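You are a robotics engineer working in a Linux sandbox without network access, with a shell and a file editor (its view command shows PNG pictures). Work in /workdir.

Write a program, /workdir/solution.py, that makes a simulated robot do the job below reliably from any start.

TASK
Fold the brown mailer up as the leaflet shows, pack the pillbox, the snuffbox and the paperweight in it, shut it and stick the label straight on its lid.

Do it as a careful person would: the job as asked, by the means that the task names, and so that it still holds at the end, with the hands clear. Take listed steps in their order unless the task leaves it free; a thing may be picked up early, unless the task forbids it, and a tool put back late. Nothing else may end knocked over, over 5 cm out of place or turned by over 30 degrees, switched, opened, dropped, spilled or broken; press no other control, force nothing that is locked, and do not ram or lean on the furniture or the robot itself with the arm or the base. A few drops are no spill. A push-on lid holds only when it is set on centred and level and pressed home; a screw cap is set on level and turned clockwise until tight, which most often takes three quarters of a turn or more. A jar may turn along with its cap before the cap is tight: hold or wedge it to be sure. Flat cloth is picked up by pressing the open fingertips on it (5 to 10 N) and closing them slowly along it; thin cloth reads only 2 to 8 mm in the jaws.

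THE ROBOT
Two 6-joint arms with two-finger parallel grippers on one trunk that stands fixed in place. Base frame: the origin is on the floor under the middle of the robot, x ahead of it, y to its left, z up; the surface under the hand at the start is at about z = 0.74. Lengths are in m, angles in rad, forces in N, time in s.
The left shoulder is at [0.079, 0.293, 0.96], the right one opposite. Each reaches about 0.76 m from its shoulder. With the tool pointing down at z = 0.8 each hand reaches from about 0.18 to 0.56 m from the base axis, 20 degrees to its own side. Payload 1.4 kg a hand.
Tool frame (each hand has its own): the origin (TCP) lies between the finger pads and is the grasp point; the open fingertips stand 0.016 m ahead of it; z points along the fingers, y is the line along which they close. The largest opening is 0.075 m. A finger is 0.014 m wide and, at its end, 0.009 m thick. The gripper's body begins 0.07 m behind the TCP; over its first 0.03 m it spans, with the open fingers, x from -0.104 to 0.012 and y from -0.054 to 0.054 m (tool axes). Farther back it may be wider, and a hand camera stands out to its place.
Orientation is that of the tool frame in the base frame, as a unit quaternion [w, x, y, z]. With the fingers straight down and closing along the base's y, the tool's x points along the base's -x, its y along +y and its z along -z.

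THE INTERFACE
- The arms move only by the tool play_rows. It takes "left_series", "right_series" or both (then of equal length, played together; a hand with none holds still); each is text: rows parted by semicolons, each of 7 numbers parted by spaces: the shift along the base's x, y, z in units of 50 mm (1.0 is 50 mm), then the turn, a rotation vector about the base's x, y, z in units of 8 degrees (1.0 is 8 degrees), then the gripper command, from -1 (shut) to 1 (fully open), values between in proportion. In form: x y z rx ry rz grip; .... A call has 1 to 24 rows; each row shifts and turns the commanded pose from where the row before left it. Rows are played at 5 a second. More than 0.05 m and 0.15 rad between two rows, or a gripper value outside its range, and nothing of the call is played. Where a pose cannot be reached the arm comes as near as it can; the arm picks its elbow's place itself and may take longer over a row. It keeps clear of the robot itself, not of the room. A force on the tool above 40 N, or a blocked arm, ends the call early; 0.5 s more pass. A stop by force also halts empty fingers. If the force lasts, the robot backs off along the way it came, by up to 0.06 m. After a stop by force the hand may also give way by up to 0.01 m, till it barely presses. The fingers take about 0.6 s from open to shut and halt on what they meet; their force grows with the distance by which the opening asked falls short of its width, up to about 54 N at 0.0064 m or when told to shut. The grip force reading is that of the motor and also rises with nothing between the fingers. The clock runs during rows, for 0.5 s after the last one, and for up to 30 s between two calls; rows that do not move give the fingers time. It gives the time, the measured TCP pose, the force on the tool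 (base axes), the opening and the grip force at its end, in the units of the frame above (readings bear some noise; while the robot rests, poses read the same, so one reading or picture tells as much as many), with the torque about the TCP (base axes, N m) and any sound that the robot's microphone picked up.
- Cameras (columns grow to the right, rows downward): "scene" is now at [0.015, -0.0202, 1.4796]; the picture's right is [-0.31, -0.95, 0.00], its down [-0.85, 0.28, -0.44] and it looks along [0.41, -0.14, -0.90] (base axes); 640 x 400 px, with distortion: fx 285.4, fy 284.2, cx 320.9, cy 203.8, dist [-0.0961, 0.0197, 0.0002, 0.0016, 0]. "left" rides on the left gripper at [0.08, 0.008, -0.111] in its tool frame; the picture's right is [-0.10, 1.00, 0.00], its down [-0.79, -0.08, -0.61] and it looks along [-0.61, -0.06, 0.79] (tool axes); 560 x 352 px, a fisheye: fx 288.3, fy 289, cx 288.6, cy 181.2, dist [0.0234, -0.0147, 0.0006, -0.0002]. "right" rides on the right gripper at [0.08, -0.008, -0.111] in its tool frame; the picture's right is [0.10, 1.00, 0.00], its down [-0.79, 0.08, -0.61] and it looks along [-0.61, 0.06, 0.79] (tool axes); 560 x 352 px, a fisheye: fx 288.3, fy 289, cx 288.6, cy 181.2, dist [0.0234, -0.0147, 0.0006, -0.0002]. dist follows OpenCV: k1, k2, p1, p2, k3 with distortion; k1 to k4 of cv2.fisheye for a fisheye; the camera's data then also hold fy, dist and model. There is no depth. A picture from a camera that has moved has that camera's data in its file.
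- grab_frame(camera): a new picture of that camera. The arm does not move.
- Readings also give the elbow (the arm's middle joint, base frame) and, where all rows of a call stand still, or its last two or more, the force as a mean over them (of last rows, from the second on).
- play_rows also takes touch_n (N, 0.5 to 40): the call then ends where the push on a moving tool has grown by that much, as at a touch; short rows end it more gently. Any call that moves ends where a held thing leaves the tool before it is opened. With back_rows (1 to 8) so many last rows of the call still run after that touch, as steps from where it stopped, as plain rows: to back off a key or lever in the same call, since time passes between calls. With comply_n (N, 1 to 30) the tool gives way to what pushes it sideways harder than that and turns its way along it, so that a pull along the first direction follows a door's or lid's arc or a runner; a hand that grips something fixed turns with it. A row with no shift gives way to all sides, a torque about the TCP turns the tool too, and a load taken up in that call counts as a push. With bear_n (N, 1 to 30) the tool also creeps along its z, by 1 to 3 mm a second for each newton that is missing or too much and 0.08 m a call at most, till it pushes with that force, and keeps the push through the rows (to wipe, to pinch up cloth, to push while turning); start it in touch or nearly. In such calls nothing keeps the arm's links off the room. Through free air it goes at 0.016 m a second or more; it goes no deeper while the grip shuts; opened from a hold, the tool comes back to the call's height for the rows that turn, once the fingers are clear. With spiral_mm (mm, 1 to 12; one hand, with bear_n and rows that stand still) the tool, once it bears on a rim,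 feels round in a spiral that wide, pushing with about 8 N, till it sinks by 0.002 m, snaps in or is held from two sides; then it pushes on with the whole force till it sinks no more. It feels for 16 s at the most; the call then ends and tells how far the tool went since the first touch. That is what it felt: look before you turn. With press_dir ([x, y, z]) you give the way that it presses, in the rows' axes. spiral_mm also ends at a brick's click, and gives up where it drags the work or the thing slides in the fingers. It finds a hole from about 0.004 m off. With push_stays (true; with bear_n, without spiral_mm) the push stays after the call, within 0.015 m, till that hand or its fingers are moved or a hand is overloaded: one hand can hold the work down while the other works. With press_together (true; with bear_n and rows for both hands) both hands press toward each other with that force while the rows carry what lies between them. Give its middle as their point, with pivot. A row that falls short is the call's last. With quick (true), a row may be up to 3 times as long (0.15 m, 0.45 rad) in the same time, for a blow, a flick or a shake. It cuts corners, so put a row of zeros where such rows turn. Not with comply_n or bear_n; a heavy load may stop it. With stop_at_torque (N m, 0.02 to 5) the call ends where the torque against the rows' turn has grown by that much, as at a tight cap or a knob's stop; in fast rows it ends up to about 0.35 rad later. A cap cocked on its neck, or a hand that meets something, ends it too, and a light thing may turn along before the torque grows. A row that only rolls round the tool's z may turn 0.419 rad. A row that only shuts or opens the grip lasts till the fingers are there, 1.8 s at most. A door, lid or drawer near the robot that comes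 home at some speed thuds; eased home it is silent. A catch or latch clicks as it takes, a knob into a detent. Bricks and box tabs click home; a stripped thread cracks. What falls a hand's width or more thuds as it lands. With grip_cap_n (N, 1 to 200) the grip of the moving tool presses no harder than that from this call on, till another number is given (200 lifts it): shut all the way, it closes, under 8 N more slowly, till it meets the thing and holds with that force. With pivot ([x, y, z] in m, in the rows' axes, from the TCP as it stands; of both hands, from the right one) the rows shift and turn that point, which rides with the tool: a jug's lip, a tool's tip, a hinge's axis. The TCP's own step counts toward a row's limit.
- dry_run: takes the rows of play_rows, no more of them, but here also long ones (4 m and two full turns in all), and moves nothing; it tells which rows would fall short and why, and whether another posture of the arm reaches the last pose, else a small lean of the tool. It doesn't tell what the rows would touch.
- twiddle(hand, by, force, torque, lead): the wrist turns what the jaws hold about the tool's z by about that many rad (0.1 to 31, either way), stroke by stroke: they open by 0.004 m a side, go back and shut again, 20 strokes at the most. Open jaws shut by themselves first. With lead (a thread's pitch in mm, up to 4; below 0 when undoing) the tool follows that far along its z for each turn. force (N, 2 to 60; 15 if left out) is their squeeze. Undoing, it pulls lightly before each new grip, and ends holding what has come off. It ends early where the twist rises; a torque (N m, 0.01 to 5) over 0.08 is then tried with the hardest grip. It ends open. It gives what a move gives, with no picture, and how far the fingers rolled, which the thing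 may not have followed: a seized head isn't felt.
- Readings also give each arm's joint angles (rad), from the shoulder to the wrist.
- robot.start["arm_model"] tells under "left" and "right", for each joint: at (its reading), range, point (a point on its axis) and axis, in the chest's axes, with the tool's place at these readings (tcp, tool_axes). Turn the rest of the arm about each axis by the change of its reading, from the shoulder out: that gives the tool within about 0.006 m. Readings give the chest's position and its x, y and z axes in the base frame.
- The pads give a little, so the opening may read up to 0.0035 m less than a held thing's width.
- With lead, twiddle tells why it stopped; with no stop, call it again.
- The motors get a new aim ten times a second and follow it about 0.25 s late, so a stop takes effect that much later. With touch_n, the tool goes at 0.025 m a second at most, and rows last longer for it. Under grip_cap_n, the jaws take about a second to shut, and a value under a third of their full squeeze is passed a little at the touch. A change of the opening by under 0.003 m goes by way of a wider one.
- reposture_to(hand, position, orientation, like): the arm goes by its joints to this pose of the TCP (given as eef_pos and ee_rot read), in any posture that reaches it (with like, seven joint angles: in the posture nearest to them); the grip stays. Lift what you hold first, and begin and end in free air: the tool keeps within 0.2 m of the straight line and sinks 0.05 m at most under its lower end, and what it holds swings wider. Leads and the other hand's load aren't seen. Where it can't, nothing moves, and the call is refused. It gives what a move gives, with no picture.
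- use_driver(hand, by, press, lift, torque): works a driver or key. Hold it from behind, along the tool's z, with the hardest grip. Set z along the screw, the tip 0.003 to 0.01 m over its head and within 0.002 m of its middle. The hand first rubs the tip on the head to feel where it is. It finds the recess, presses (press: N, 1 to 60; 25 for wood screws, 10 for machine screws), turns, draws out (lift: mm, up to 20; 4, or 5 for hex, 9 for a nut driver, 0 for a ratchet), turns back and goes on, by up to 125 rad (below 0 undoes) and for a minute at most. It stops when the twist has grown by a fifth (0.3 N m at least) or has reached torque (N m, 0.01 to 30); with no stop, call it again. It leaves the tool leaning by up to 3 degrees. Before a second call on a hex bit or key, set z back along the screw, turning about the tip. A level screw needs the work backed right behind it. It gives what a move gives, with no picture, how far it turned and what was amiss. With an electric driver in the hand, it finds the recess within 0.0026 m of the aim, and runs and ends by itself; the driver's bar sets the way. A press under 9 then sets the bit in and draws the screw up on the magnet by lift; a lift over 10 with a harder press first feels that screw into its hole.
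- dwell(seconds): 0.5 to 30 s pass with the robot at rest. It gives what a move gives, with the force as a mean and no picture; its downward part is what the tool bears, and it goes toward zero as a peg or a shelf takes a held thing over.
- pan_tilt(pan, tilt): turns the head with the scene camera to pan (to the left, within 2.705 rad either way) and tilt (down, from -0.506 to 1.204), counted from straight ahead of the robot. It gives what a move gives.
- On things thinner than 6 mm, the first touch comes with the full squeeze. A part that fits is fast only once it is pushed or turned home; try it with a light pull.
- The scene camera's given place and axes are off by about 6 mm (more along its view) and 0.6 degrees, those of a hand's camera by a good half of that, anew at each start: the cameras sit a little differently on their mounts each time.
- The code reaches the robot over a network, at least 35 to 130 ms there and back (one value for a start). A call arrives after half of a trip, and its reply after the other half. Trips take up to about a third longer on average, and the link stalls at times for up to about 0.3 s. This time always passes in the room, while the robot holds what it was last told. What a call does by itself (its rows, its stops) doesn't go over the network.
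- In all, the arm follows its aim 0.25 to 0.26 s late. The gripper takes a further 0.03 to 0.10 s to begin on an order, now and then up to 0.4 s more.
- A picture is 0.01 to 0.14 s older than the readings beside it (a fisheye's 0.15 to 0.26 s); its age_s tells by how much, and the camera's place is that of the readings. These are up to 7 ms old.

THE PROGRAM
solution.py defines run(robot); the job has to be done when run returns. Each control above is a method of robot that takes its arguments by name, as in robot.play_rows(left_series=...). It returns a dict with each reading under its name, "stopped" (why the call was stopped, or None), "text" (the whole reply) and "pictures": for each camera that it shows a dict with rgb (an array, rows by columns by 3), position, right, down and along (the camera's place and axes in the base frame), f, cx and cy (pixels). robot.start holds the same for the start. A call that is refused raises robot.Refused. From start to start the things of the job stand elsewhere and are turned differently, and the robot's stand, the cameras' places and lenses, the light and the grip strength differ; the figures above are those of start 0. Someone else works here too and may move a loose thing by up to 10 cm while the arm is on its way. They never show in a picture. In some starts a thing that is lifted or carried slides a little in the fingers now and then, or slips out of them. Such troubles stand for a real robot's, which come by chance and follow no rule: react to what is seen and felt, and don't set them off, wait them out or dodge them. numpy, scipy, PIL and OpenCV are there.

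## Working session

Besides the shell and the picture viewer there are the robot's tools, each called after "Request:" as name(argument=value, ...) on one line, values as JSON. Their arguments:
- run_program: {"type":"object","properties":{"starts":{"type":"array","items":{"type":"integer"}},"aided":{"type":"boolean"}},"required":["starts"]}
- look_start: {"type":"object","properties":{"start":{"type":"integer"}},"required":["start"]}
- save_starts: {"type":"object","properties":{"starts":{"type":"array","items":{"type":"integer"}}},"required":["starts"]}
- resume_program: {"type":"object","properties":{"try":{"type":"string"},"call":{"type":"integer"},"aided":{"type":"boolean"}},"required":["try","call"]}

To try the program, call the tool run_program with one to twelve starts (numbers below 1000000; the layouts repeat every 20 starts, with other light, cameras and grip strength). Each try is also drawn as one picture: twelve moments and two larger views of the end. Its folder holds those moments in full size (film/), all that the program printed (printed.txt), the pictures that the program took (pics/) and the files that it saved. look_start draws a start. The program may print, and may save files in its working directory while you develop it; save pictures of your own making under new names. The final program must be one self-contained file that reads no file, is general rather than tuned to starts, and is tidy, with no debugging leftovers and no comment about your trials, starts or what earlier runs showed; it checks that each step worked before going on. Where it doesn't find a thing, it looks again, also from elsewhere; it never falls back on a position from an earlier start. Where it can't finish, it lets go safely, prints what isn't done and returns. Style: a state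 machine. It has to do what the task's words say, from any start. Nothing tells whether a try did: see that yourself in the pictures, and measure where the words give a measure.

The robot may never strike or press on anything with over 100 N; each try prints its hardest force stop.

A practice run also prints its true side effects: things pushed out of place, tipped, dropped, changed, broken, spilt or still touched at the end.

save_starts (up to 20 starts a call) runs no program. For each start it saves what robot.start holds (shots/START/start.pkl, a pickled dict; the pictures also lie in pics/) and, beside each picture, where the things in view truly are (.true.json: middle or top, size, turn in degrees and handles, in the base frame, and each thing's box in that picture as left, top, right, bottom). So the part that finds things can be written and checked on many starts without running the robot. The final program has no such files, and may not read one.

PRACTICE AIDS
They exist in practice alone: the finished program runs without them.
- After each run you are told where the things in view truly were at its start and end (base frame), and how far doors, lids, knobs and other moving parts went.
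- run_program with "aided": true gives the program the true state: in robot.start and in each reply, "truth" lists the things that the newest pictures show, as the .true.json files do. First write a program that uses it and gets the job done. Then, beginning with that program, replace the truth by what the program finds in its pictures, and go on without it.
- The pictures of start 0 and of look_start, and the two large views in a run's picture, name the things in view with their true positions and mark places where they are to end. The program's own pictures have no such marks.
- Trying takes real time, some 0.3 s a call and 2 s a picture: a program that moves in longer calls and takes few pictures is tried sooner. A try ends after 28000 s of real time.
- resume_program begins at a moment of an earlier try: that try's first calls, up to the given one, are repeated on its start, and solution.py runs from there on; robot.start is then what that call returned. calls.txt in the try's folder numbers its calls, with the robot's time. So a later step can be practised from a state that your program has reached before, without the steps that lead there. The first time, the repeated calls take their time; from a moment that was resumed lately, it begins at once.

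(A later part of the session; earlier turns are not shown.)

```bash
cd /workdir && cat src/e_moves.py src/h_lid.py
```

```text
# ------------------------------------------------------------ basic moves

class Side:
    """The mailer's frame as one hand sees it, in mm: u towards the lid, w out to that hand's side, z up.

    An attitude is (yaw, lean along u, lean along w), in degrees; yaw 90 has the hand's camera outwards.
    A fourth angle, if given, pitches the hand so placed towards the lid.
    """

    def __init__(self, box, hand):
        self.box, self.hand, self.sign = box, hand, SIDE[hand]

    def pose(self, point, att):
        yaw, ahead, out, pitch = (*att, 0)[:4]
        axes = attitude(-self.sign * yaw, np.hypot(ahead, out), np.degrees(np.arctan2(self.sign * out, ahead)))
        return self.box * Pose(np.multiply(point, (MM, self.sign * MM, MM)), about(EY, pitch) @ axes)

    def vector(self, parts):
        return self.box.R @ np.multiply(parts, (1, self.sign, 1))

    def wrench(self, push, lever=(0, 0, 0)):
        """Force and torque at the tip point for a push that acts `lever` away from it."""
        return np.r_[self.vector(push), np.cross(self.vector(lever) * MM, self.vector(push))]

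    def leg(self, point, att, push=(0, 0, 0), gap=None):
        return Leg(self.pose(point, att), None if gap is None else gap * MM, self.wrench(push))

    def reach(self, att, direction):
        """How far the shut, rounded fingertips stand out from the tip point in this direction."""
        x, y, z = self.pose((0, 0, 0), att).R.T @ self.vector(direction)
        return 2 * abs(x) + 4.5 * abs(y) + 3 * (1 - z)

    def local(self, point):
        return self.box.local(point) * (1, self.sign, 1) / MM


def tilted(yaw, lean):
    """The attitude of a hand that leans towards its camera, so that its two fingertips stay level."""
    return yaw, -lean * cosd(yaw), lean * sind(yaw)


def hold_down(rig, side, point, att, force=24.0, gap=0, height=70):
    """Press on the card with the fingertips."""
    point, push = np.array(point, float), -force * EZ if np.isscalar(force) else force
    rows = rig.swing(side.hand, side.pose(point + height * EZ, att), gap * MM)
    rows += rig.line(side.hand, [side.leg(point + 12 * EZ, att)], after=rows[-1])
    rows += rig.line(side.hand, [side.leg(point, att), side.leg(point, att, push)], 0.04, after=rows[-1])
    return rig.play({side.hand: rows})


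def let_up(rig, hand, shift):
    """Rows that take the push off and draw the hand back."""
    return rig.line(hand, [Leg(None, push=NO_PUSH), rig.aimed(hand).shifted(shift)], 0.12)


def stroke(rig, hand, legs, speed=0.06, spin=35.0):
    """Move one hand through legs while the other, if it holds the card down, takes up its sideways push."""
    rows = {hand: rig.line(hand, legs, speed, spin)}
    holder, before = rig.row[OTHER[hand]], rig.row[hand].push[:3]
    if holder.push[2] < -5:
        lever = rig.aimed(hand).p - rig.aimed(OTHER[hand]).p
        change = [row.push[:3] - before for row in rows[hand]]
        rows[OTHER[hand]] = [holder._replace(push=holder.push - np.r_[0.35 * c[:2], 0, 0, 0, 0.45 * np.cross(lever, c)[2]]) for c in change]
    return rig.play(rows)


DRAG_FOLLOWS = 0.82
FLAT_HOLDS = [((u, 80, CARD), (8, ahead, 10)) for ahead in (0, -10, 10) for u in (80, 115, 45, 15)]
STRIP_HOLDS = [((-22, 188, CARD), (yaw, ahead, 14)) for ahead in (0, 8, -8) for yaw in (8, 20)]


def drag_blank(rig, box, goal, holds):
    """Press on the card with both hands and draw it to the goal. It slips, so the hands go a little farther.

    Each hand takes the first of the holds, each a point and an attitude, that leaves it room.
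    """
    step, above, legs = box.step_to(goal) / DRAG_FOLLOWS, {}, {}
    count = 1 + int(abs(step[5]) / 0.15)
    for hand in HANDS:
        way = [Side(box.nudged(step * k / count), hand) for k in range(count + 1)]
        point, att = max(holds, key=lambda hold: min(0.04, rig.room(hand, [way[0].pose(*hold), way[-1].pose(*hold)])))
        above[hand] = rig.swing(hand, way[0].pose(point + 70 * EZ, att), 0)
        stops = [side.leg(point, att, -7 * EZ) for side in way]
        rubs = [np.r_[3.5 * unit(b.pose.p - a.pose.p + 1e-9), 0, 0, 0] for a, b in zip(stops, stops[1:])]
        legs[hand] = [way[0].leg(point + 10 * EZ, att), way[0].leg(point, att), stops[0]]
        legs[hand] += [stop._replace(push=stop.push + rub) for stop, rub in zip(stops, rubs[:1] + rubs)]
        legs[hand] += [stops[-1], Leg(None, push=NO_PUSH), way[-1].pose(point + 60 * EZ, att)]
    rig.play(above)
    return rig.play(rig.together(legs, 0.06))


def slide_box(rig, box, goal):
    """Clamp the shut box between the hands by its side walls and slide it to the goal."""
    step, legs, above = box.step_to(goal), {}, {}
    count, wall = 1 + int(abs(step[5]) / 0.15), np.array([0, 100, 32])
    for hand in HANDS:
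        way = [Side(box.nudged(step * k / count), hand) for k in range(count + 1)]
        first, last = way[0], way[-1]
        att = max(((yaw, ahead, 16) for ahead in (0, -8, 8, -15, 15) for yaw in (8, 0, 16)),
                  key=lambda att: min(0.02, rig.room(hand, [first.pose(wall + 15 * EY, att), last.pose(wall + 15 * EY, att)])))
        above[hand] = rig.swing(hand, first.pose(wall + (0, 15, 71), att), 0)
        clamps = [side.leg(wall + 5 * EY, att, -5 * EY) for side in way]
        rubs = [np.r_[1.5 * unit(b.pose.p - a.pose.p + 1e-9), 0, 0, 0] for a, b in zip(clamps, clamps[1:])]
        legs[hand] = [first.leg(wall + (0, 15, 11), att), first.leg(wall + 13 * EY, att), clamps[0]]
        legs[hand] += [clamp._replace(push=clamp.push + rub) for clamp, rub in zip(clamps, rubs[:1] + rubs)]
        legs[hand] += [clamps[-1], *(last.leg(wall + way_out, att) for way_out in ((0, 8, 1), (0, 18, 5), (0, 20, 61)))]
    rig.play(above)
    return rig.play(rig.together(legs, 0.05))


# ------------------------------------------------------------------ the lid

LID_HEIGHT = LID_U - WALL_U + CARD / 2
WING_TOP = 151
STOP_ATTITUDE = (70, 18, 32)
SQUARE_BACK = 91
TUCK_CREASED, TUCK_ENTERING = 122, 116


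def drag_box(rig, box, goal):
    """Pinch the folded box by its front wall and slide it to the goal."""
    point, att, step = np.array([-WALL_U - 2, 10, 30]), (90, 0, 30), box.step_to(goal)
    first, last, above = Side(box, 'right'), Side(goal, 'right'), np.array([0, 28, 50])
    rows = rig.swing('right', first.pose(point + 2 * above, att), 0.04)
    rig.play({'right': rows + rig.line('right', [first.pose(point, att)], after=rows[-1])})
    rig.grip('right', 0)
    way = [Side(box.nudged(step * share), 'right').pose(point, att) for share in np.linspace(0, 1, 5)[1:]]
    rig.move('right', way, 0.06, 20)
    rig.move('right', [last.leg(point, att, gap=20), last.leg(point + 1.5 * above, att)])


def block_box(rig, side):
    """Stand a fingertip against the front end of a side wall, so that the box cannot turn that way."""
    att = (0, -20, 35)
    point = np.array([-36, OUTER_V + CARD / 2 + side.reach(att, -EY) - 1, 28])
    rows = rig.swing(side.hand, side.pose(point + (0, 50, 60), att), 0)
    rig.play({side.hand: rows + rig.line(side.hand, [side.pose(point + 12 * EY, att), side.pose(point, att)], after=rows[-1])})


def unblock_box(rig, side):
    rig.play({side.hand: let_up(rig, side.hand, side.vector((0, 60, 50)) * MM)})


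def fold_wing(rig, side, back):
    """Pinch a wing of the upright lid and turn it far in, so that it springs back to square."""
    wall = Flap((WALL_U, WING_V, CARD / 2), EX, 108)
    wing, lean = Flap(wall.point(back), EY, 27, -EX), 48

    def leg(angle, gap=0, drawn=0):
        pose = side.pose(wing.point(angle), tilted(90 - angle, lean)) * Pose((0, 0, -drawn * MM))
        return Leg(pose, gap * MM, np.r_[0, 0, 0, 0.15 * side.sign * EZ * (angle > 100)])

    start = leg(0, 36, 50)
    rows = rig.swing(side.hand, leg(0, 36, 90).pose, start.gap)
    rig.play({side.hand: rows + rig.line(side.hand, [start, leg(0, 36)], after=rows[-1])})
    rig.move(side.hand, [leg(0)])
    rig.grip(side.hand, 0)
    rig.move(side.hand, [leg(angle) for angle in np.linspace(0, WING_TOP, 12)[1:]], spin=40)
    rig.robot.dwell(seconds=5)
    rig.move(side.hand, [leg(angle) for angle in np.linspace(WING_TOP, 92, 5)[1:]], spin=40)
    rig.move(side.hand, [leg(89, 24), leg(89, 24, 50)])


def fold_tuck(rig, side, back):
    """Pinch the tuck down to its hinge and bend it forwards."""
    hinge = Flap((WALL_U, 35, CARD / 2), EX, TUCK_U - WALL_U).point(back)
    tuck, first = Flap(hinge, EZ, 8, -EX), back - 90

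    def leg(angle, gap, radius=8, give=0.0):
        push = np.array([2.5, 0, -6]) * (gap == 0) * np.clip(angle / 15, 0, 1) * give
        return side.leg(tuck.point(angle, radius), (90, 0, 22, -angle), push, gap)

    start = leg(first + 8, 44, 66)
    rows = rig.swing(side.hand, start.pose.shifted(side.vector((-20, 40, 10)) * MM), start.gap)
    rig.play({side.hand: rows + rig.line(side.hand, [start, leg(first + 8, 44)], after=rows[-1])})
    rig.move(side.hand, [leg(first + 4, 0)], 0.02)
    rig.grip(side.hand, 0)
    rig.move(side.hand, [leg(angle, 0, give=1) for angle in (20, 40, 60, 80)], spin=30)
    rig.robot.dwell(seconds=4)
    rig.move(side.hand, [leg(60, 0, give=0.4), leg(45, 0)], spin=30)
    rig.grip(side.hand, 0.03)
    rig.move(side.hand, [leg(45, 30, 70)])


class Straddle:
    """The jaws astride the lid's front edge, with the back wall, the lid and the tuck at these angles."""

    def __init__(self, side, back, lid, tuck):
        wall = Flap((WALL_U, 5, CARD / 2), EX, LID_U - WALL_U)
        self.edge = Flap(Flap(wall.point(back), EX, TUCK_U - LID_U).point(back + lid), EX, 50)
        self.side, self.lid, self.tuck = side, back + lid, back + lid + tuck

    def leg(self, behind, ahead, clear=0.0, push=(0, 0)):
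        """One fingertip `behind` the edge and `clear` of the lid, the other `ahead` of it on the tuck; `push` is along u and z."""
        rear, front = self.edge.point(self.lid, -behind, CARD / 2 + clear), self.edge.point(self.tuck, ahead, CARD / 2)
        u, _, z = rear - front
        gap, pitch = np.hypot(u, z), min(np.degrees(np.arctan2(-z, u)), 10)
        lever = gap / 2 * (sind(pitch) * EZ - cosd(pitch) * EX)
        return Leg(self.side.pose(front - lever, (90, 0, 42, pitch)), gap * MM, self.side.wrench((push[0], 0, push[1]), lever * (clear > 1)))


def come_astride(rig, side, leg):
    rows = rig.swing(side.hand, leg.pose.shifted(side.vector((-8, 25, 45)) * MM), leg.gap)
    rig.play({side.hand: rows + rig.line(side.hand, [leg.pose.shifted(0.016 * EZ)], after=rows[-1])})


def leave_astride(rig, side):
    away = rig.aimed(side.hand).R[:, 2] * -0.03 + 0.04 * EZ
    rig.move(side.hand, [Leg(None, rig.row[side.hand].gap + 0.012, NO_PUSH), rig.aimed(side.hand).shifted(away)])


def crease_tuck(rig, mailer):
    """Press the tuck of the upright lid down past square, so that it rests nearly square and still springs."""
    side, start = mailer.side('right'), np.array([mailer['back'], mailer['lid'], mailer['tuck']])

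    def at(share):
        return Straddle(side, *(start + share * ((SQUARE_BACK, max(mailer['lid'], 15), TUCK_CREASED) - start)))

    come_astride(rig, side, at(0).leg(25, 26, 8))
    rig.move('right', [at(0).leg(25, 26, 8), at(0.3).leg(25, 28, 8, (0, -4)), at(0.65).leg(25, 30, 6, (1, -7)), at(1).leg(25, 31, 2, (2, -8))], 0.04)
    rig.insist('right', 14)
    rig.robot.dwell(seconds=5)
    leave_astride(rig, side)


def lower_lid(rig, mailer):
    """Take the lid's edge between the jaws and press it down till the wings are in, so that it rests half shut."""
    side, open_lid = mailer.side('right'), mailer['lid']

    def leg(lid, down, clear=0.0):
        tuck = mailer['tuck'] + np.interp(lid, (20, 40), (20, 10))
        return Straddle(side, SQUARE_BACK, lid, tuck).leg(14, 19, clear, (-1.0 * (down > 0), -down))

    first = Straddle(side, mailer['back'], open_lid, mailer['tuck']).leg(14, 17, 10)
    come_astride(rig, side, first)
    rig.move('right', [first, leg(open_lid + 8, 7, 5)] + [leg(lid, 7) for lid in np.linspace(open_lid + 16, 52, 4)], 0.05)
    for down in (12, 16, 20):
        if rig.tip('right').p[2] > rig.aimed('right').p[2] + 0.003:
            rig.move('right', [leg(52, down)])
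    rig.move('right', [leg(64, 5), leg(78, 4)], 0.05)
    rig.insist('right', 8)
    rig.robot.dwell(seconds=5)
    rig.move('right', [leg(60, 1), leg(46, 0)], 0.05)
    leave_astride(rig, side)


def tuck_in(rig, mailer):
    """With the left hand behind the box as a stop, bend the tuck in behind the front wall and press the lid home."""
    side, behind, lid, tuck = mailer.side('right'), mailer.side('left'), mailer['lid'], mailer['tuck']
    stop = np.array([WALL_U + CARD / 2 + behind.reach(STOP_ATTITUDE, -EX) + 1, -5, 0])
    hold_down(rig, behind, stop + (0, 0, behind.reach(STOP_ATTITUDE, -EZ)), STOP_ATTITUDE, np.array([-2, 0, -14]))

    def leg(lid, tuck, clear, force):
        return Straddle(side, SQUARE_BACK, lid, tuck).leg(24, 30, clear, (force * sind(lid + 10), -force * cosd(lid + 10)))

    come_astride(rig, side, leg(lid, tuck - 15, 8, 0))
    rig.move('right', [leg(lid, tuck - 15, 7, 0), leg(lid, tuck, 6, 1), leg(lid, (tuck + TUCK_ENTERING) / 2, 4, 4), leg(max(lid, 50), TUCK_ENTERING, 3, 6)], 0.04)
    rig.insist('right', 11)
    for angle in (60, 68):
        rig.move('right', [leg(angle, TUCK_ENTERING, 2, 0)._replace(push=rig.row['right'].push)], 0.04)
        rig.insist('right', 11)
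    home = [Straddle(side, SQUARE_BACK, *angles).leg(behind, ahead, 0, (0, -down))
            for angles, behind, ahead, down in (((75, 58), 24, 24, 5), ((83, 18), 24, 22, 6), ((90, -10), 24, 20, 10))]
    rig.move('right', home, 0.05)
    rig.robot.dwell(seconds=5)
    rig.play({'right': let_up(rig, 'right', 0.06 * EZ), 'left': let_up(rig, 'left', behind.vector((0, 40, 75)) * MM)})
```

```bash
cd /workdir && cat src/k_job.py dev/harness.py dev/x1.py
```

```text
# -------------------------------------------------------- the state machine

FOLDING_X, BOXING_X, SHUTTING_X, LABELLING_YAW = 0.30, 0.412, 0.385, 30
FEEDER_REACH = 0.315
STRIP = ('outer', 'top', 'inner')


class Job:
    """Each state checks its goal against the latest survey, acts if it isn't met, and names the next state."""

    def __init__(self, robot):
        self.rig = Rig(robot)
        self.eyes = Eyes(self.rig)
        self.attempts = Counter()
        self.to_do = ['fold the mailer', 'pack the things', 'shut the mailer', 'stick the label']
        self.mailer, self.label, self.hold, self.middle = None, None, None, 0.0
        self.spots, self.locked, self.straightened = {}, set(), False

    def run(self, state=None):
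        state = state or self.find_blank
        while state:
            state = state()

    def attempt(self, what, most):
        self.attempts[what] += 1
        if self.attempts[what] > most:
            raise Failure(f'could not {what}')

    def survey(self, expected=None):
        """Look at the mailer again; `expected` names the hinges that were just worked on, with their likely angles."""
        self.mailer = self.eyes.survey(self.mailer, expected or {})

    def site(self, x, yaw=0):
        return Pose.level(x, self.middle, yaw)

    def border(self):
        return max(self.middle, self.mailer.pose.p[1] - 0.01)

    def stands_at(self, goal, along=0.012, across=0.02, turned=4):
        step = goal.step_to(self.mailer.pose)
        return abs(step[0]) < along and abs(step[1]) < across and abs(np.degrees(step[5])) < turned

    # ------------------------------------------------------- getting ready

    def find_blank(self):
        self.attempt('find the flat mailer', 4)
        park(self.rig)
        blank = self.eyes.find_blank(self.attempts['find the flat mailer'])
        if blank is None:
            return self.find_blank
        self.mailer = Mailer(blank)
        return self.calibrate

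    def calibrate(self):
        for hand in HANDS:
            if not self.rig.arms[hand].sightings:
                self.attempt(f'calibrate the {hand} hand', 3)
                calibrate_hand(self.rig, hand, self.mailer.pose)
                park(self.rig)
                blank = self.eyes.find_blank(1)
                if blank is None or np.linalg.norm(blank.step_to(self.mailer.pose)[[0, 1, 5]] * (1, 1, 0.2)) > 0.004:
                    self.rig.arms[hand].forget()
                    return self.find_blank
                return self.calibrate
        return self.find_label

    def find_label(self):
        self.attempt('find the label', 4)
        self.label = self.eyes.find_label(self.attempts['find the label'])
        if self.label is None:
            return self.find_label
        self.rig.feeder = self.label * Pose((0.0453, 0, -FEEDER_SIZE[2] / 2))
        self.middle = max(0.0, self.rig.feeder.apply(lattice((-60, 60), (-59, 59), 0))[:, 1].max() + FEEDER_REACH)
        return self.clear_table

    def clear_table(self):
        """Set aside the things that stand where the mailer is to be folded."""
        self.spots = self.eyes.find_things(self.mailer)
        crowding = [name for name, spot in self.spots.items() if in_the_way(spot.p, self.border())]
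        if not crowding:
            self.survey()
            return self.centre_blank
        self.attempt('clear the table', 9)
        self.shift_thing(max(crowding, key=lambda name: self.spots[name].p[1]))
        return self.clear_table

    def take_thing(self, name, packing):
        """Pick a thing up after a close look at it, and tell how it is held."""
        others = [spot.p for other, spot in self.spots.items() if other != name]
        for _ in range(3):
            grasp = choose_grasp(self.rig, name, self.spots[name], others, packing)
            if grasp is None:
                return None
            before, spot = self.spots[name], self.eyes.look_closely(name, self.spots[name], grasp)
            if spot is None:
                return None
            self.spots[name] = spot
            if np.linalg.norm(spot.p - before.p) < 0.008:
                grasp = choose_grasp(self.rig, name, spot, others, packing) if name == 'snuffbox' else grasp
                return grasp if grasp and pick(self.rig, spot.p, grasp) else None
        return None

    def shift_thing(self, name):
        grasp = self.take_thing(name, False)
        if grasp:
            goal = choose_aside(self.rig, name, grasp, self.border(), [spot.p for other, spot in self.spots.items() if other != name])
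            carry(self.rig, grasp, [goal.shifted(0.036 * EZ), goal])
        self.rig.move('left', [self.rig.aimed('left') * Pose((0, 0, -0.04))], 0.12)

    def centre_blank(self):
        if self.stands_at(self.site(FOLDING_X + 0.004)):
            return self.lift_back_wall
        self.attempt('slide the blank into place', 5)
        drag_blank(self.rig, self.mailer.pose, self.site(FOLDING_X + 0.002), FLAT_HOLDS)
        self.survey()
        return self.centre_blank

    # --------------------------------------------------------------- folding

    def lift_back_wall(self):
        if self.mailer['back'] > 16:
            return self.raise_back_wall
        self.attempt('lift the back wall', 6)
        lift_back(self.rig, self.mailer)
        self.survey({'back': 26, 'lid': 0, 'right wing': 0})
        return self.centre_blank if self.mailer['back'] < 4 else self.lift_back_wall

    def raise_back_wall(self):
        if self.mailer['back'] > 74:
            return self.make_room
        self.attempt('raise the back wall', 4)
        press_back(self.rig, self.mailer)
        self.survey({'back': 85, 'lid': 0, 'tuck': 0, 'left back ear': -20, 'right back ear': -20})
        return self.raise_back_wall

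    def make_room(self):
        """Move the mailer away from the robot, so that a hand fits in front of it."""
        goal = self.site(BOXING_X)
        if self.stands_at(goal, 0.014, 0.025, 6):
            return self.lift_front_wall
        self.attempt('push the mailer away', 4)
        drag_blank(self.rig, self.mailer.pose, goal, STRIP_HOLDS)
        self.survey()
        return self.make_room

    def lift_front_wall(self):
        if self.mailer['front'] > 36:
            return self.raise_front_wall
        self.attempt('lift the front wall', 4)
        lift_front(self.rig, self.mailer)
        self.survey({'front': 50, 'back': self.mailer['back']})
        return self.make_room if self.mailer['front'] < 4 else self.lift_front_wall

    def raise_front_wall(self):
        if self.mailer['front'] > 77:
            return self.fold_ears
        self.attempt('raise the front wall', 4)
        press_front(self.rig, self.mailer)
        self.survey({'front': 86, 'left front ear': -15, 'right front ear': -15})
        return self.raise_front_wall

    def fold_ears(self):
        for hand in ('right', 'left'):
            walls = [wall for wall in ('back', 'front') if self.mailer[f'{hand} {wall} ear'] < 74]
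            if walls:
                self.attempt(f'fold the {hand} ears', 4)
                fold_ears(self.rig, self.mailer, hand, walls)
                self.survey({f'{hand} {wall} ear': 86 for wall in walls})
                return self.fold_ears
        return self.fold_sides

    def fold_sides(self):
        hand = next((hand for hand in ('right', 'left') if hand not in self.locked), None)
        if hand is None:
            self.to_do.remove('fold the mailer')
            return self.pack_things
        rig, side, strip = self.rig, self.mailer.side(hand), [f'{hand} {name}' for name in STRIP]
        outer, top, inner = (self.mailer[name] for name in strip)
        self.attempt(f'roll in the {hand} wall', 10)
        hold_floor(rig, self.mailer.side(OTHER[hand]))
        if not self.straightened:
            self.straightened = True
            nudge_walls(rig, side, self.mailer['back'])
            expected = {'front': 87, 'back': 88}
        elif outer > 24:
            roll_side(rig, side, top + inner > 80)
            lock_side(rig, side)
            self.survey(dict(zip(strip, (90, 86, 94))))
            if self.mailer[strip[0]] > 82 and self.mailer[strip[1]] + self.mailer[strip[2]] > 165:
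                self.locked.add(hand)
            return self.fold_sides
        elif 2 * outer + top + inner > 8:
            raise_side(rig, side)
            expected = dict(zip(strip, (42, 23, 2)))
        else:
            crease_side(rig, side)
            expected = dict(zip(strip, (1, 18, 2)))
        leave_floor(rig, self.mailer.side(OTHER[hand]))
        self.survey(expected)
        return self.fold_sides

    # --------------------------------------------------------------- packing

    def pack_things(self):
        if not self.stands_at(self.site(BOXING_X), 0.02, 0.03, 8):
            self.attempt('set the box straight for packing', 4)
            drag_box(self.rig, self.mailer.pose, self.site(BOXING_X))
            self.survey()
            return self.pack_things
        self.spots = self.eyes.find_things(self.mailer)
        left_out = [name for name, spot in self.spots.items() if not inside(spot.p, self.mailer.pose)]
        if not left_out:
            self.to_do.remove('pack the things')
            return self.place_box
        name = left_out[0]
        self.attempt(f'pack the {name}', 6)
        if choose_grasp(self.rig, name, self.spots[name], [self.spots[other].p for other in left_out[1:]], True):
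            grasp = self.take_thing(name, True)
            if grasp:
                pack(self.rig, name, grasp, self.mailer.pose)
        else:
            self.shift_thing(name)
        self.survey()
        return self.pack_things

    # -------------------------------------------------------------- shutting

    def place_box(self):
        goal = Pose.level(SHUTTING_X, max(0.0, self.middle - 0.09), 0)
        if self.stands_at(goal, 0.012, 0.02, 5):
            return self.fold_wings
        self.attempt('set the box straight for shutting', 6)
        drag_box(self.rig, self.mailer.pose, goal)
        self.survey()
        return self.place_box

    def fold_wings(self):
        for hand in HANDS:
            if self.mailer[f'{hand} wing'] < 60:
                self.attempt(f'fold the {hand} wing', 3)
                block_box(self.rig, self.mailer.side(OTHER[hand]))
                fold_wing(self.rig, self.mailer.side(hand), self.mailer['back'] + self.mailer['lid'] / 2)
                unblock_box(self.rig, self.mailer.side(OTHER[hand]))
                self.survey({f'{hand} wing': 86, 'lid': self.mailer['lid']})
                return self.fold_wings
        return self.fold_tuck

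    def fold_tuck(self):
        if self.mailer['tuck'] > 32:
            return self.crease_tuck
        self.attempt('fold the tuck', 3)
        fold_tuck(self.rig, self.mailer.side('right'), self.mailer['back'] + self.mailer['lid'] * 0.65)
        self.survey({'tuck': 50, 'lid': self.mailer['lid']})
        return self.fold_tuck

    def crease_tuck(self):
        if self.mailer['tuck'] > 62:
            return self.lower_lid
        self.attempt('crease the tuck', 3)
        crease_tuck(self.rig, self.mailer)
        self.survey({'back': 90, 'lid': 6, 'tuck': 72})
        return self.crease_tuck

    def lower_lid(self):
        if self.mailer['lid'] > 38:
            return self.shut_lid
        self.attempt('lower the lid', 3)
        lower_lid(self.rig, self.mailer)
        self.survey({'back': 91, 'lid': 48, 'tuck': self.mailer['tuck']})
        return self.lower_lid

    def shut_lid(self):
        if self.mailer['back'] + self.mailer['lid'] > 175:
            self.to_do.remove('shut the mailer')
            return self.turn_box
        self.attempt('shut the lid', 3)
        tuck_in(self.rig, self.mailer)
        self.survey({'lid': 90, 'tuck': 88})
        return self.shut_lid

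    # ------------------------------------------------------------- labelling

    def turn_box(self):
        goal = Pose.level(0.415, 0, LABELLING_YAW)
        if self.stands_at(goal):
            return self.take_label
        self.attempt('turn the box for the label', 4)
        slide_box(self.rig, self.mailer.pose, goal)
        self.survey()
        return self.turn_box

    def take_label(self):
        self.attempt('take the label', 4)
        park(self.rig)
        self.label = self.eyes.look_at_label(self.label)
        self.hold = choose_hold(self.rig, self.label, self.mailer.pose)
        if self.hold is None:
            raise Failure('could not reach the label')
        take_label(self.rig, self.label, self.hold)
        return self.stick_label

    def stick_label(self):
        rig, box = self.rig, self.mailer.pose
        rig.play({'right': rig.swing('right', label_pose(label_place(box), self.hold._replace(pitch=LAY_PITCH), 8, 70))})
        lay_label(rig, box, self.hold)
        rig.play({'right': rig.swing('right', PARK['right'])})
        press_label(rig, box)
        self.survey()
        self.to_do.remove('stick the label')
        park(rig)
        return None


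# ---- DEV HARNESS
import pickle, os, time, traceback, inspect, sys, types
np.set_printoptions(linewidth=200, suppress=True, precision=1)
TRUE_NAME={'front':'front wall','back':'back wall','lid':'lid','tuck':'tuck flap'}
CENTRE={'front':(-78.9,0),'back':(78.9,0),'lid':(156.2,0),'tuck':(230.2,0)}
for _h in HANDS:
    for _a,_b,_c in (('front ear','front ear',(-77.7,117.3)),('back ear','back ear',(77.7,117.3)),('wing','lid wing',(157,106.8)),('outer','outer wall',(0,126)),('top','wall top',(0,156.8)),('inner','inner wall',(0,187))):
        TRUE_NAME[_h+' '+_a]=_h+' '+_b; CENTRE[_h+' '+_a]=(_c[0],_c[1]*SIDE[_h])
CFG=dict(truth=True,stop=None,resume=None,snap=True)
_LOG=[None]
def log(*a):
    if _LOG[0] is None: _LOG[0]=open(CFG.get('log','log.txt'),'w')
    print(*a,file=_LOG[0],flush=True)
SPENT,CALLS=Counter(),Counter()
class Spy:
    def __init__(s, robot, n=0):
        s.r=robot; s.start=robot.start; s.Refused=robot.Refused; s.n=n; s.truth={}; s.now={}; s.clock=0; s.take(robot.start)
    def take(s,r):
        s.clock=r.get('clock',s.clock)
        if r.get('truth'):
            s.now={t['name'].replace('brown mailer ',''):t for t in r['truth']}
            for k in ('brown mailer','label feeder','label','pillbox','snuffbox','paperweight'):
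                if k in s.now and k in s.truth and k!='label':
                    d=np.linalg.norm(np.subtract(s.now[k]['centre'],s.truth[k]['centre']))
                    if d>0.02: log('   MOVED',k,'%d mm'%(d*1000),s.now[k]['centre'],s.now[k]['yaw'],s.now[k]['tilt'],'call',s.n)
            s.truth.update(s.now)
    def __getattr__(s, name):
        def call(**k):
            s.n+=1
            t0=time.time(); r=getattr(s.r,name)(**k); SPENT[name]+=time.time()-t0; CALLS[name]+=1
            if name!='dry_run': s.take(r)
            if name in('play_rows','dwell'):
                ex=[l for l in r['text'].split('\n') if l and not l.startswith(('left_','right_','clock','chest','head','left joints','right joints','stops so far'))]
                if ex or r['stopped']: log('   [call %d]'%s.n,r['stopped'],ex)
            return r
        return call
def _mkpose(p,R): return Pose(p,R)
_m=types.ModuleType('devmod'); _m._mkpose=_mkpose; _mkpose.__module__='devmod'; sys.modules['devmod']=_m
Pose.__reduce__=lambda s:(_mkpose,(s.p,s.R))
def short(n): return ''.join({'right':'R','left':'L','outer':'o','inner':'i','top':'t','front':'F','back':'B','ear':'e','wing':'w'}.get(w,w) for w in n.split())
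def fmt_angles(a,hide=()): return ' '.join('%s=%d'%(short(n),round(v)) for n,v in a.items() if abs(v)>=1 and n not in hide)
def true_angles(T): return {n:T[k]['now'] for n,k in TRUE_NAME.items() if k in T}
def true_mailer(T,now=None):
    now=now or T; A=true_angles(T); P=Mailer(Pose(),A).panel_poses()
    pairs=[(P[n].apply(np.r_[CENTRE[n],1.4]*MM),now[k]['centre']) for n,k in TRUE_NAME.items() if k in now and ('wing' not in n and n not in('lid','tuck') and 'ear' not in n or abs(A.get('back',0))<1)]
    if 'brown mailer' in now: pairs+=[(np.zeros(3),now['brown mailer']['centre'])]*2
    if len(pairs)<3: return None
    a,b=(np.array(x)[:,:2] for x in zip(*pairs)); a0,b0=a-a.mean(0),b-b.mean(0)
    yaw=np.degrees(np.arctan2((a0[:,0]*b0[:,1]-a0[:,1]*b0[:,0]).sum(),(a0*b0).sum()))
    if np.sqrt((a0**2).sum())<0.1 and 'brown mailer' in now: yaw=now['brown mailer']['yaw']+90
    return Mailer(Pose.level(*(b.mean(0)-about(EZ,yaw)[:2,:2]@a.mean(0)),yaw),A)
def fmt_pose(p): return '(%.1f %.1f %.1f)'%(p.p[0]*1000,p.p[1]*1000,p.yaw)
def status(rig,hide=()):
    s=rig.robot; m=true_mailer(s.truth,s.now)
    return fmt_angles(true_angles(s.truth),hide)+(' | '+fmt_pose(m.pose)+(' t%d'%s.now['brown mailer']['tilt'] if s.now.get('brown mailer',{}).get('tilt') else '') if m else '')
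def pack_view(v): return dict(rgb=v.rgb,focal=v.focal,centre=v.centre,dist=v.dist,fisheye=v.fisheye,pose=(v.pose.p,v.pose.R),name=v.name)
def unpack_view(d): return View(dict(rgb=d['rgb'],f=d['focal'][0],fy=d['focal'][1],cx=d['centre'][0]+.5,cy=d['centre'][1]+.5,dist=d['dist'],model='fisheye' if d['fisheye'] else ''),Pose(*d['pose']),d['name'])
JOB=[None]
def snap(rig,views,tag,**kw):
    if CFG['snap']:
        pickle.dump(dict(views=[pack_view(v) for v in views],truth=rig.robot.truth,now=rig.robot.now,off=getattr(JOB[0],'off',Pose()),
        hands={h:(rig.tip(h).p,rig.tip(h).R,rig.opening(h),rig.joints(h)) for h in HANDS},**kw),open('snap_%04d_%s.pkl'%(rig.robot.n,tag),'wb'))
def unsnap(path):
    d=pickle.load(open(path,'rb'))
    if 'views' in d: d['views']=[unpack_view(v) for v in d['views']]
    else: d['views']=[unpack_view(d)]
    return d
def checkpoint(job,state):
    rig=job.rig; r=dict(rig.__dict__); r.pop('robot'); r.pop('play',None); r['reply']={k:v for k,v in rig.reply.items() if k!='pictures'}
    r['row']={h:tuple(x) for h,x in rig.row.items()}; r['arms']={h:a.__dict__ for h,a in rig.arms.items()}
    j={k:v for k,v in job.__dict__.items() if k not in('rig','eyes')}
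    j['mailer']=job.mailer and (job.mailer.pose,job.mailer.angles); j['hold']=job.hold and tuple(job.hold)
    pickle.dump(dict(rig=r,job=j,n=rig.robot.n,state=state,truth=rig.robot.truth),open('ck_%d.pkl'%rig.robot.n,'wb'))
def restore(robot,path):
    d=pickle.load(open(path,'rb')); rig=Rig.__new__(Rig); rig.__dict__.update(d['rig'])
    for h in HANDS:
        a=Arm.__new__(Arm); a.__dict__.update(rig.arms[h]); rig.arms[h]=a
    rig.row={h:Row(*r) for h,r in rig.row.items()}; rig.robot=Spy(robot,d['n']); rig.robot.truth=d['truth']|rig.robot.truth
    if robot.start.get('clock',0)>0:
        old,rig.reply=rig.reply,robot.start
        for h in HANDS:
            off=np.linalg.norm(np.subtract(old[h+'_eef_pos'],rig.reply[h+'_eef_pos']))
            if off>0.003: print('REPLAY OFF',h,off); rig.settle(h)
    job=Job(types.SimpleNamespace(start=d['start'])) if 'start' in d else Job.__new__(Job)
    job.__dict__.update(DEFAULTS); job.__dict__.update(d['job']); job.rig=rig; job.eyes=Eyes(rig)
    job.mailer=job.mailer and Mailer(*job.mailer); job.hold=job.hold and Hold(*job.hold)
    return job,d['state']
DEFAULTS={}
def watch_plays(job):
    rig=job.rig; orig=rig.play
    def play(rows,*a,**k):
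        ok=orig(rows,*a,**k); f=sys._getframe(1)
        while f.f_code.co_name in('move','grip','stroke','play'): f=f.f_back
        box=job.mailer.pose if job.mailer else Pose()
        log('  %3d %s:%d'%(rig.robot.n,f.f_code.co_name,f.f_lineno-f.f_code.co_firstlineno),'' if ok else 'STOP',
            *['%s%s d%s g%d'%(h[0],Side(box,h).local(rig.tip(h).p).round().astype(int),(Side(box,h).local(rig.aimed(h).p)-Side(box,h).local(rig.tip(h).p)).round().astype(int),rig.opening(h)*1000) for h in rows],'|',status(rig,HIDE[0]))
        return ok
    rig.play=play
HIDE=[()]
def true_spots(rig):
    T=rig.robot.truth; off=getattr(JOB[0],'off',Pose())
    return {n:off*Pose.level(*T[n]['centre'][:2],T[n]['yaw'],T[n]['foot_top_z'][0]) for n in THINGS if n in T}
def true_label(rig):
    t=rig.robot.truth['label']; return getattr(JOB[0],'off',Pose())*Pose.level(*t['centre'][:2],t['yaw']+90,LABEL_Z)
class TrueEyes(Eyes):
    def find_blank(s,attempt):
        rig=s.rig; est=Eyes.find_blank(s,attempt); rig.scene_error=Pose()
        v=rig.look('scene'); b=true_mailer(rig.robot.truth,rig.robot.now).pose
        log('blank',fmt_pose(b),'seen',est and fmt_pose(est))
        cam,_=camera_from_blank(v,b,v.pose,(12,8,5,3,3),(0.006,0.01))
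        if cam is not None: rig.scene_error=v.pose.inverse()*cam; v.pose=cam
        snap(rig,[v],'blank'); return b
    def survey(s,mailer,expected):
        V=s.watch(mailer.pose); snap(s.rig,V,'survey',before=(mailer.pose,mailer.angles),expected=expected)
        return true_mailer(s.rig.robot.truth,s.rig.robot.now) or Mailer(mailer.pose,true_angles(s.rig.robot.truth))
    def find_things(s,mailer):
        rig=s.rig; rig.play({'right':rig.swing('right',PARK['right']),'left':rig.swing('left',looking_at('left',np.array([0.42,0.27,TABLE_Z]),0,0,0,0.36),OPENING)})
        snap(rig,[rig.look('left',steady=True),rig.look('scene')],'things',before=(mailer.pose,mailer.angles)); return true_spots(rig)
    def look_closely(s,name,spot,grasp):
        rig=s.rig; rig.play({'left':rig.swing('left',grasp_pose(spot.p,grasp)*Pose((0,0,-0.07)),OPENING)})
        snap(rig,[rig.look('left',steady=True)],'close',name=name); return true_spots(rig)[name]
    def find_label(s,attempt):
        rig=s.rig; rig.play({'right':rig.swing('right',looking_at('right',np.array([0.40,-0.37,LABEL_Z]),0,0,0,0.30),OPENING)})
        snap(rig,[rig.look('right',steady=True),rig.look('scene')],'feeder'); return true_label(rig)
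    def look_at_label(s,label):
        rig=s.rig; rig.play({'right':rig.swing('right',looking_at('right',label.p,label.yaw,0,0,0.19),OPENING)})
        snap(rig,[rig.look('right',steady=True)],'label'); return true_label(rig)
def run(robot):
    t0=time.time(); state='find_blank'
    if isinstance(CFG['resume'],list):
        def far(p):
            r=pickle.load(open(p,'rb'))['rig']['reply']; return abs(r['clock']-robot.start['clock'])*0.0002+sum(np.linalg.norm(np.subtract(r[h+'_eef_pos'],robot.start[h+'_eef_pos'])) for h in HANDS)
        CFG['resume']=min(CFG['resume'],key=far); print(CFG['resume'][-24:])
    if CFG['resume']: job,state=restore(robot,CFG['resume']); state=CFG.get('state',state)
    else: job=Job(Spy(robot))
    JOB[0]=job
    if CFG['truth']: job.eyes=TrueEyes(job.rig)
    if 'eyes' in CFG: job.eyes=CFG['eyes'](job.rig)
    watch_plays(job); rig=job.rig; last=None; trail=[]
    try:
        if 'before' in CFG: CFG['before'](job)
        while state and state!=CFG['stop']:
            if rig.robot.n!=last: checkpoint(job,state)
            last=rig.robot.n
            if len(job.locked)==2: HIDE[0]=[n for n in PANELS if 'ear' in n or n.split()[-1] in STRIP]
            nxt=getattr(job,state)()
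            if rig.robot.n!=last:
                log('== %s from call %d t=%d real=%d:'%(state,last,rig.robot.clock,time.time()-t0),status(rig)); trail.append(state)
            state=nxt and nxt.__name__
        checkpoint(job,state)
        if 'after' in CFG: CFG['after'](job)
    except Failure as e: print('FAILURE',state,e); log('FAILURE',state,e)
    except Exception: print(traceback.format_exc()[-500:]); log(traceback.format_exc())
    print('end at',state,'t=%d real=%d cpu=%d'%(rig.robot.clock,time.time()-t0,time.process_time()),status(rig))
    log('spent',{k:(CALLS[k],round(v)) for k,v in SPENT.items()})
    print('repeats',{k:v for k,v in job.attempts.items() if v>1})

_ca=come_astride
def come_astride(rig,side,leg):
    _ca(rig,side,leg); snap(rig,[rig.look('right',steady=True),rig.look('left')],'astride')
_ll=lay_label
def lay_label(rig,box,hold):
    rig.play({'left':rig.swing('left',watch_pose(box,'left'),OPENING)})
    snap(rig,[rig.look('left',steady=True),rig.look('right'),rig.look('scene')],'held',hold=tuple(hold),box=box)
    _ll(rig,box,hold)
def after(job):
    rig=job.rig
    rig.robot.dwell(seconds=20); job.survey(); t=rig.robot.truth['label']; b=job.mailer.pose
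    print('label',(b.local(t['centre'])/MM).round(),round(wrap(t['yaw']+90-b.yaw)),t['tilt'],job.hold)
CFG.update(after=after)
```

```bash
cd /workdir && cat src/c_blank.py src/d_calib.py src/j_zeyes.py src/j_label.py
```

```text
# ---------------------------------------------------------- the flat blank


BLANK_EDGES = [[(256.2, 0), (256.2, 61)], [(235, 82.9), (211, 82.9)],
               [(198.9, 91), (184.5, 133.6), (152.3, 133.6), (132.4, 121.2)],
               [(104.5, 99), (103.6, 118.7), (88.6, 142.9), (58, 142.9)],
               [(48.9, 158), (46.3, 213.9), (13, 213.9)], [(-13, 213.9), (-46.3, 213.9), (-48.9, 158)],
               [(-58, 142.9), (-88.6, 142.9), (-103.6, 118.7), (-104.5, 99)], [(-106.7, 93), (-106.7, 13)]]
BLANK_HALF = [(256, 68), (242, 83), (207, 85), (199, 88), (184, 134), (152, 134), (108, 96), (104, 119), (89, 143),
              (53, 143), (49, 154), (46, 214), (-46, 214), (-49, 154), (-53, 143), (-89, 143), (-104, 119), (-107, 95)]
BLANK_SHAPE = np.array(BLANK_HALF + [(u, -v) for u, v in BLANK_HALF[::-1]]) * MM


def blank_outline():
    """Points along the blank's cut edges, with their outward directions."""
    points, outward = [], []
    for chain in BLANK_EDGES:
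        chain = np.array(chain, float)
        for a, b in zip(chain, chain[1:]):
            count, along = int(np.linalg.norm(b - a) / 4), unit(b - a)
            for t in (np.arange(count) + 0.5) / count:
                u, v = a + t * (b - a)
                points += [(u, v, 0), (u, -v, 0)]
                outward += [(along[1], -along[0], 0), (along[1], along[0], 0)]
    return np.array(points) * MM, np.array(outward)


def search_blank(view, around, reach, yaws):
    """The level pose near `around` at which the blank's shape fits the picture best, and how well."""
    cell, half = 0.003, 0.29
    size = int(2 * half / cell)
    ticks = np.arange(-reach - half, reach + half, cell)
    grid = np.stack([*np.meshgrid(around.p[0] + ticks, around.p[1] + ticks), np.full((len(ticks),) * 2, TABLE_Z)], -1)
    evidence = view.sample(view.card * 1.0 - view.table, view.project(grid))
    best = (-np.inf, None)
    for yaw in yaws:
        shape = np.zeros((size, size), np.uint8)
        corners = (BLANK_SHAPE @ about(EZ, yaw)[:2, :2].T + half) / cell
        cv2.fillPoly(shape, [np.round(corners * 8).astype(np.int32)], 1, shift=3)
        rim = cv2.dilate(shape, np.ones((17, 17), np.uint8))
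        scores = cv2.matchTemplate(evidence, 2.0 * shape.astype(np.float32) - rim, cv2.TM_CCORR) / rim.sum()
        _, score, _, (column, row) = cv2.minMaxLoc(scores)
        if score > best[0]:
            best = score, Pose.level(around.p[0] - reach + column * cell, around.p[1] - reach + row * cell, yaw)
    return best[1], best[0]


def card_edges(view, pixels, normals, reach):
    """Along each normal, the offset at which card gives way to table, and whether it does."""
    offsets = np.arange(-reach - 4, reach + 4.1, 0.5)
    spots = pixels[:, None] + offsets[:, None] * normals[:, None]
    warmth, red = view.sample(view.warmth, spots, np.nan), view.sample(view.red, spots, np.nan)
    fits = (red[:, :-12] > 0.025) & (red[:, :-12] < 0.17) & (red[:, 12:] < -0.05)
    strength = np.where(fits, warmth[:, 4:-8] - warmth[:, 8:-4] - 0.3 * np.abs(offsets[6:-6]), -np.inf)
    first = np.nan_to_num(strength, nan=-np.inf).argmax(axis=1)
    window = np.take_along_axis(warmth, first[:, None] + np.arange(13), axis=1)
    share = (window - window[:, -1:]) / np.maximum(window[:, :1] - window[:, -1:], 1)
    found = offsets[first] + 0.5 * (share.sum(axis=1) - 0.5)
    return found, fits.any(axis=1) & np.isfinite(found)


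def camera_from_blank(view, blank, camera, reaches=(12, 8, 5, 3, 3), spread=(0.02, 0.06)):
    """The camera's pose by the flat blank's outline, with the weight matrix of that measure."""
    points, outward = blank_outline()
    points, outward = blank.apply(points), outward @ blank.R.T
    facing = ((camera.p - points) * outward).sum(axis=1) > 0
    points[:, 2] += np.where(facing, 0.5 * MM, 2.1 * MM)
    step, spread = np.zeros(6), np.repeat(spread, 3)
    for reach in reaches:
        pose = camera.nudged(step)
        pixels, normals = view.normals(points, np.cross(outward, EZ), pose)
        normals *= np.sign(((view.project(points + MM * outward, pose) - pixels) * normals).sum(axis=1))[:, None]
        offsets, seen = card_edges(view, pixels, normals, reach)
        if seen.sum() < 70:
            return None, None
        found = (pixels + offsets[:, None] * normals)[seen]

        def residuals(s):
            misses = ((view.project(points[seen], camera.nudged(s)) - found) * normals[seen]).sum(axis=1)
            return np.r_[misses, s / spread * 0.5]

        fit = least_squares(residuals, step, loss='cauchy', f_scale=reach / 6, x_scale=spread)
        step = fit.x
    if np.median(np.abs(fit.fun[:-6])) > 0.4:
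        return None, None
    doubt = np.linalg.inv(fit.jac.T @ fit.jac / 0.25) + np.diag([0.0005] * 3 + [0.001] * 3) ** 2
    return camera.nudged(step), np.linalg.cholesky(np.linalg.inv(doubt)).T


# ------------------------------------------------------------- calibration

PARK = {'left': Pose((0.24, 0.40, 0.97), DOWN), 'right': Pose((0.24, -0.40, 0.97), DOWN)}
CALIBRATION_VIEWS = [(0, 0, 0, 0.30), (45, 25, -90, 0.27), (90, 0, 0, 0.29), (70, 30, 180, 0.25),
                     (0, 30, -90, 0.25), (-60, 30, -120, 0.26), (-70, 10, -90, 0.28), (20, 15, 150, 0.27)]


def park(rig):
    rig.play({hand: rig.swing(hand, PARK[hand]) for hand in HANDS})


def looking_at(hand, target, yaw, lean, towards, distance):
    """The tip pose that has the target in its camera's view; angles are given for the right hand."""
    R = attitude(-SIDE[hand] * yaw, lean, -SIDE[hand] * towards)
    return Pose(target - R @ (np.array([-0.42, 0, 0.907]) * distance + (0.08, 0, -0.127)), R)


def calibrate_hand(rig, hand, blank):
    """Find an arm's errors and its camera's mount by looking at the flat blank from several sides."""
    arm, views = rig.arms[hand], []
    target = blank.apply((0.05, 0.04 * SIDE[hand], 0))
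    target[0] = np.clip(target[0], 0.35, 0.42)
    for spec in CALIBRATION_VIEWS:
        pose = looking_at(hand, target, *spec)
        pose.p[0] = max(pose.p[0], 0.28)
        if arm.room(pose) < 0:
            continue
        rig.play({hand: rig.swing(hand, pose, OPENING)})
        view = rig.look(hand, steady=True)
        views.append(view)
        seen, _ = search_blank(view, blank, 0.045, blank.yaw + np.arange(-8, 9, 2))
        camera, weight = camera_from_blank(view, blank, blank * seen.inverse() * view.pose)
        if camera is not None:
            arm.sightings.append((view.joints, camera, weight))
            arm.calibrate()
    arm.mount = fit_mount(views, arm.given_mount)
    if len(arm.sightings) < 5 or arm.calibrate().max() > 3:
        arm.forget()


# ------------------------------------------------------------------ looking

def watch_pose(box, hand):
    """A pose from which a hand's camera has the whole mailer in view."""
    level = Pose.level(max(box.p[0], 0.345), box.p[1], np.clip(box.yaw, -8, 8))
    return Side(level, hand).pose((-70, 160, 220), (25, -8, 22))


class Eyes:
    """Finds the things of the job in the cameras' pictures."""

    def __init__(self, rig):
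        self.rig = rig

    def find_blank(self, attempt):
        """The flat blank's pose by the scene camera, which is set right by it."""
        rig = self.rig
        rig.robot.pan_tilt(pan=(0, -0.25, 0.25, 0)[attempt % 4 - 1], tilt=1.12)
        view = rig.look('scene')
        blank, fit = search_blank(view, Pose.level(0.32, 0, 0), 0.27, np.arange(-48, 49, 4))
        for reaches in ((12, 8, 5, 3), (4, 3, 3)):
            camera, _ = camera_from_blank(view, blank, view.pose, reaches, (0.02, 0.03))
            if camera is None:
                return None
            seen = view.pose * camera.inverse() * blank
            blank = Pose.level(*view.on_level(view.project(seen.p)[None], TABLE_Z)[0, :2], seen.yaw)
        camera, _ = camera_from_blank(view, blank, view.pose, (4, 3, 3), (0.006, 0.01))
        if camera is None:
            return None
        rig.scene_error = rig.scene_error * view.pose.inverse() * camera
        return blank

    def watch(self, box):
        """Pictures of the mailer from both hands and the head."""
        rig = self.rig
        rig.play({hand: rig.swing(hand, watch_pose(box, hand), OPENING) for hand in HANDS})
        return [rig.look('scene'), rig.look('left', steady=True), rig.look('right')]


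# ---------------------------------------------------------------- the label

LABEL_LENGTH, LABEL_WIDTH, LABEL_Z, LABEL_DEPTH, OVERHANG = 75, 50, TABLE_Z + 75 * MM, 8, 24
LABEL_PLACE = np.array([2, -26, LID_HEIGHT + CARD / 2])
LAY_PITCH = 55
LAY = [(24.5, 50), (24.5, 41), (18, 30), (14, 20), (12.3, 13), (11.5, 8.5)]

Hold = namedtuple('Hold', 'roll slant pitch')


def label_pose(place, hold, along, up):
    """The tip pose for the right hand with the near end of a label between its jaws; `along` counts from that end."""
    axes = about(EY, -hold.pitch) @ attitude(hold.roll, hold.slant, 90)
    return place * Pose(np.array([along - LABEL_LENGTH / 2, 0, up]) * MM, axes)


def label_place(box):
    return box * Pose(LABEL_PLACE * MM)


def scoop(label, hold):
    """Legs that bring the lower finger under the label's free end, and lift that end while the jaws shut."""
    finger, jaws = np.array([sind(hold.pitch), -cosd(hold.pitch)]), np.array([cosd(hold.pitch), sind(hold.pitch)])
    wide, bend = max(20, (7 - LABEL_DEPTH * finger[1]) / jaws[1]), 0.66 * (90 - hold.pitch)
    touch = LABEL_DEPTH * finger
    tips = [((-5, 30), wide + 6), ((-5, touch[1] - 4), wide + 6), (touch - (0, 4), wide + 6)]
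    tips += [(touch + OVERHANG * np.array([1 - cosd(bend * share), sind(bend * share)]), wide * (1 - share)) for share in (0, 0.5, 1)]
    return [Leg(label_pose(label, hold, *(tip + gap / 2 * jaws)), gap * MM) for tip, gap in tips]


def choose_hold(rig, label, box):
    """The flattest way to hold the label that leaves room, both on the feeder and over the lid."""
    arm, best = rig.arms['right'], (-0.012, None)
    for roll in (-90, 90):
        for slant in range(-30, 31, 15):
            laying = Hold(roll, slant, LAY_PITCH)
            laid = min(arm.room(label_pose(label_place(box), laying, *key)) for key in (LAY[-1], (-25, 14), (8, 70)))
            for pitch in (55, 45, 35, 25) if laid > best[0] else ():
                hold = laying._replace(pitch=pitch)
                poses = [leg.pose for leg in scoop(label, hold)[1:3]] + [label_pose(label, hold, 25, 90)]
                score = min(laid, 0.016, *map(arm.room, poses)) - 0.00008 * abs(slant) - 0.0005 * (LAY_PITCH - pitch) - 0.002 * (roll > 0)
                if score > best[0]:
                    best = score, hold
    return best[1]


def take_label(rig, label, hold):
    """Pinch the label's free end and peel it off the feeder."""
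    legs = scoop(label, hold)
    rows = rig.swing('right', legs[0].pose.shifted(0.03 * EZ), legs[0].gap)
    rig.play({'right': rows + rig.line('right', legs[:3], 0.04, after=rows[-1])})
    rig.move('right', legs[3:], 0.008)
    rig.grip('right', 0)
    rig.move('right', [label_pose(label, hold, *key) for key in ((17, 27), (25, 55), (25, 90))], 0.04)


def label_spot(along, aside=0):
    """A point over the label's place, in the left side's terms."""
    return LABEL_PLACE + (along - LABEL_LENGTH / 2, aside, 1)


def lay_label(rig, box, hold):
    """Set the label's far end on the lid, lay the rest down, pin it with the other hand and draw the jaws off it."""
    place, left, att = label_place(box), Side(box, 'left'), (75, 20, 36)

    def leg(along, up, gap=0):
        return Leg(label_pose(place, hold._replace(pitch=LAY_PITCH), along, up), gap * MM)

    rig.move('right', [leg(*key) for key in LAY], 0.03)
    hold_down(rig, left, label_spot(66), att, 8, 0, 50)
    rig.move('left', [left.leg(label_spot(64) + 9 * EZ, att), left.leg(label_spot(47) + 10 * EZ, att), left.leg(label_spot(47), att, -10 * EZ)], 0.05)
    rig.move('right', [leg(12.5, 11.5, 8)], 0.01)
    rig.grip('right', 0.008)
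    rig.move('right', [leg(-12, 11.5, 8)], 0.02)
    rig.move('right', [leg(-25, 14, 8), leg(-25, 50, 8)], 0.04)
    rig.play({'left': let_up(rig, 'left', 0.04 * EZ)})


def press_label(rig, box):
    """Dab the whole label down, from the part that sticks towards its ends."""
    left, att, legs = Side(box, 'left'), tilted(20, 12), []
    for gap, stops in ((3, (42, 30, 18, 6, 56, 69)), (29, (69, 56, 43, 30, 18, 6))):
        for along in stops:
            over = left.leg(label_spot(along) + 9 * EZ, att, gap=gap)
            legs += [over, left.leg(label_spot(along), att, -8 * EZ), over]
    rows = rig.swing('left', legs[0].pose.shifted(0.04 * EZ), legs[0].gap)
    rig.play({'left': rows + rig.line('left', legs + [legs[-1].pose.shifted(0.06 * EZ)], 0.04, after=rows[-1])})
```

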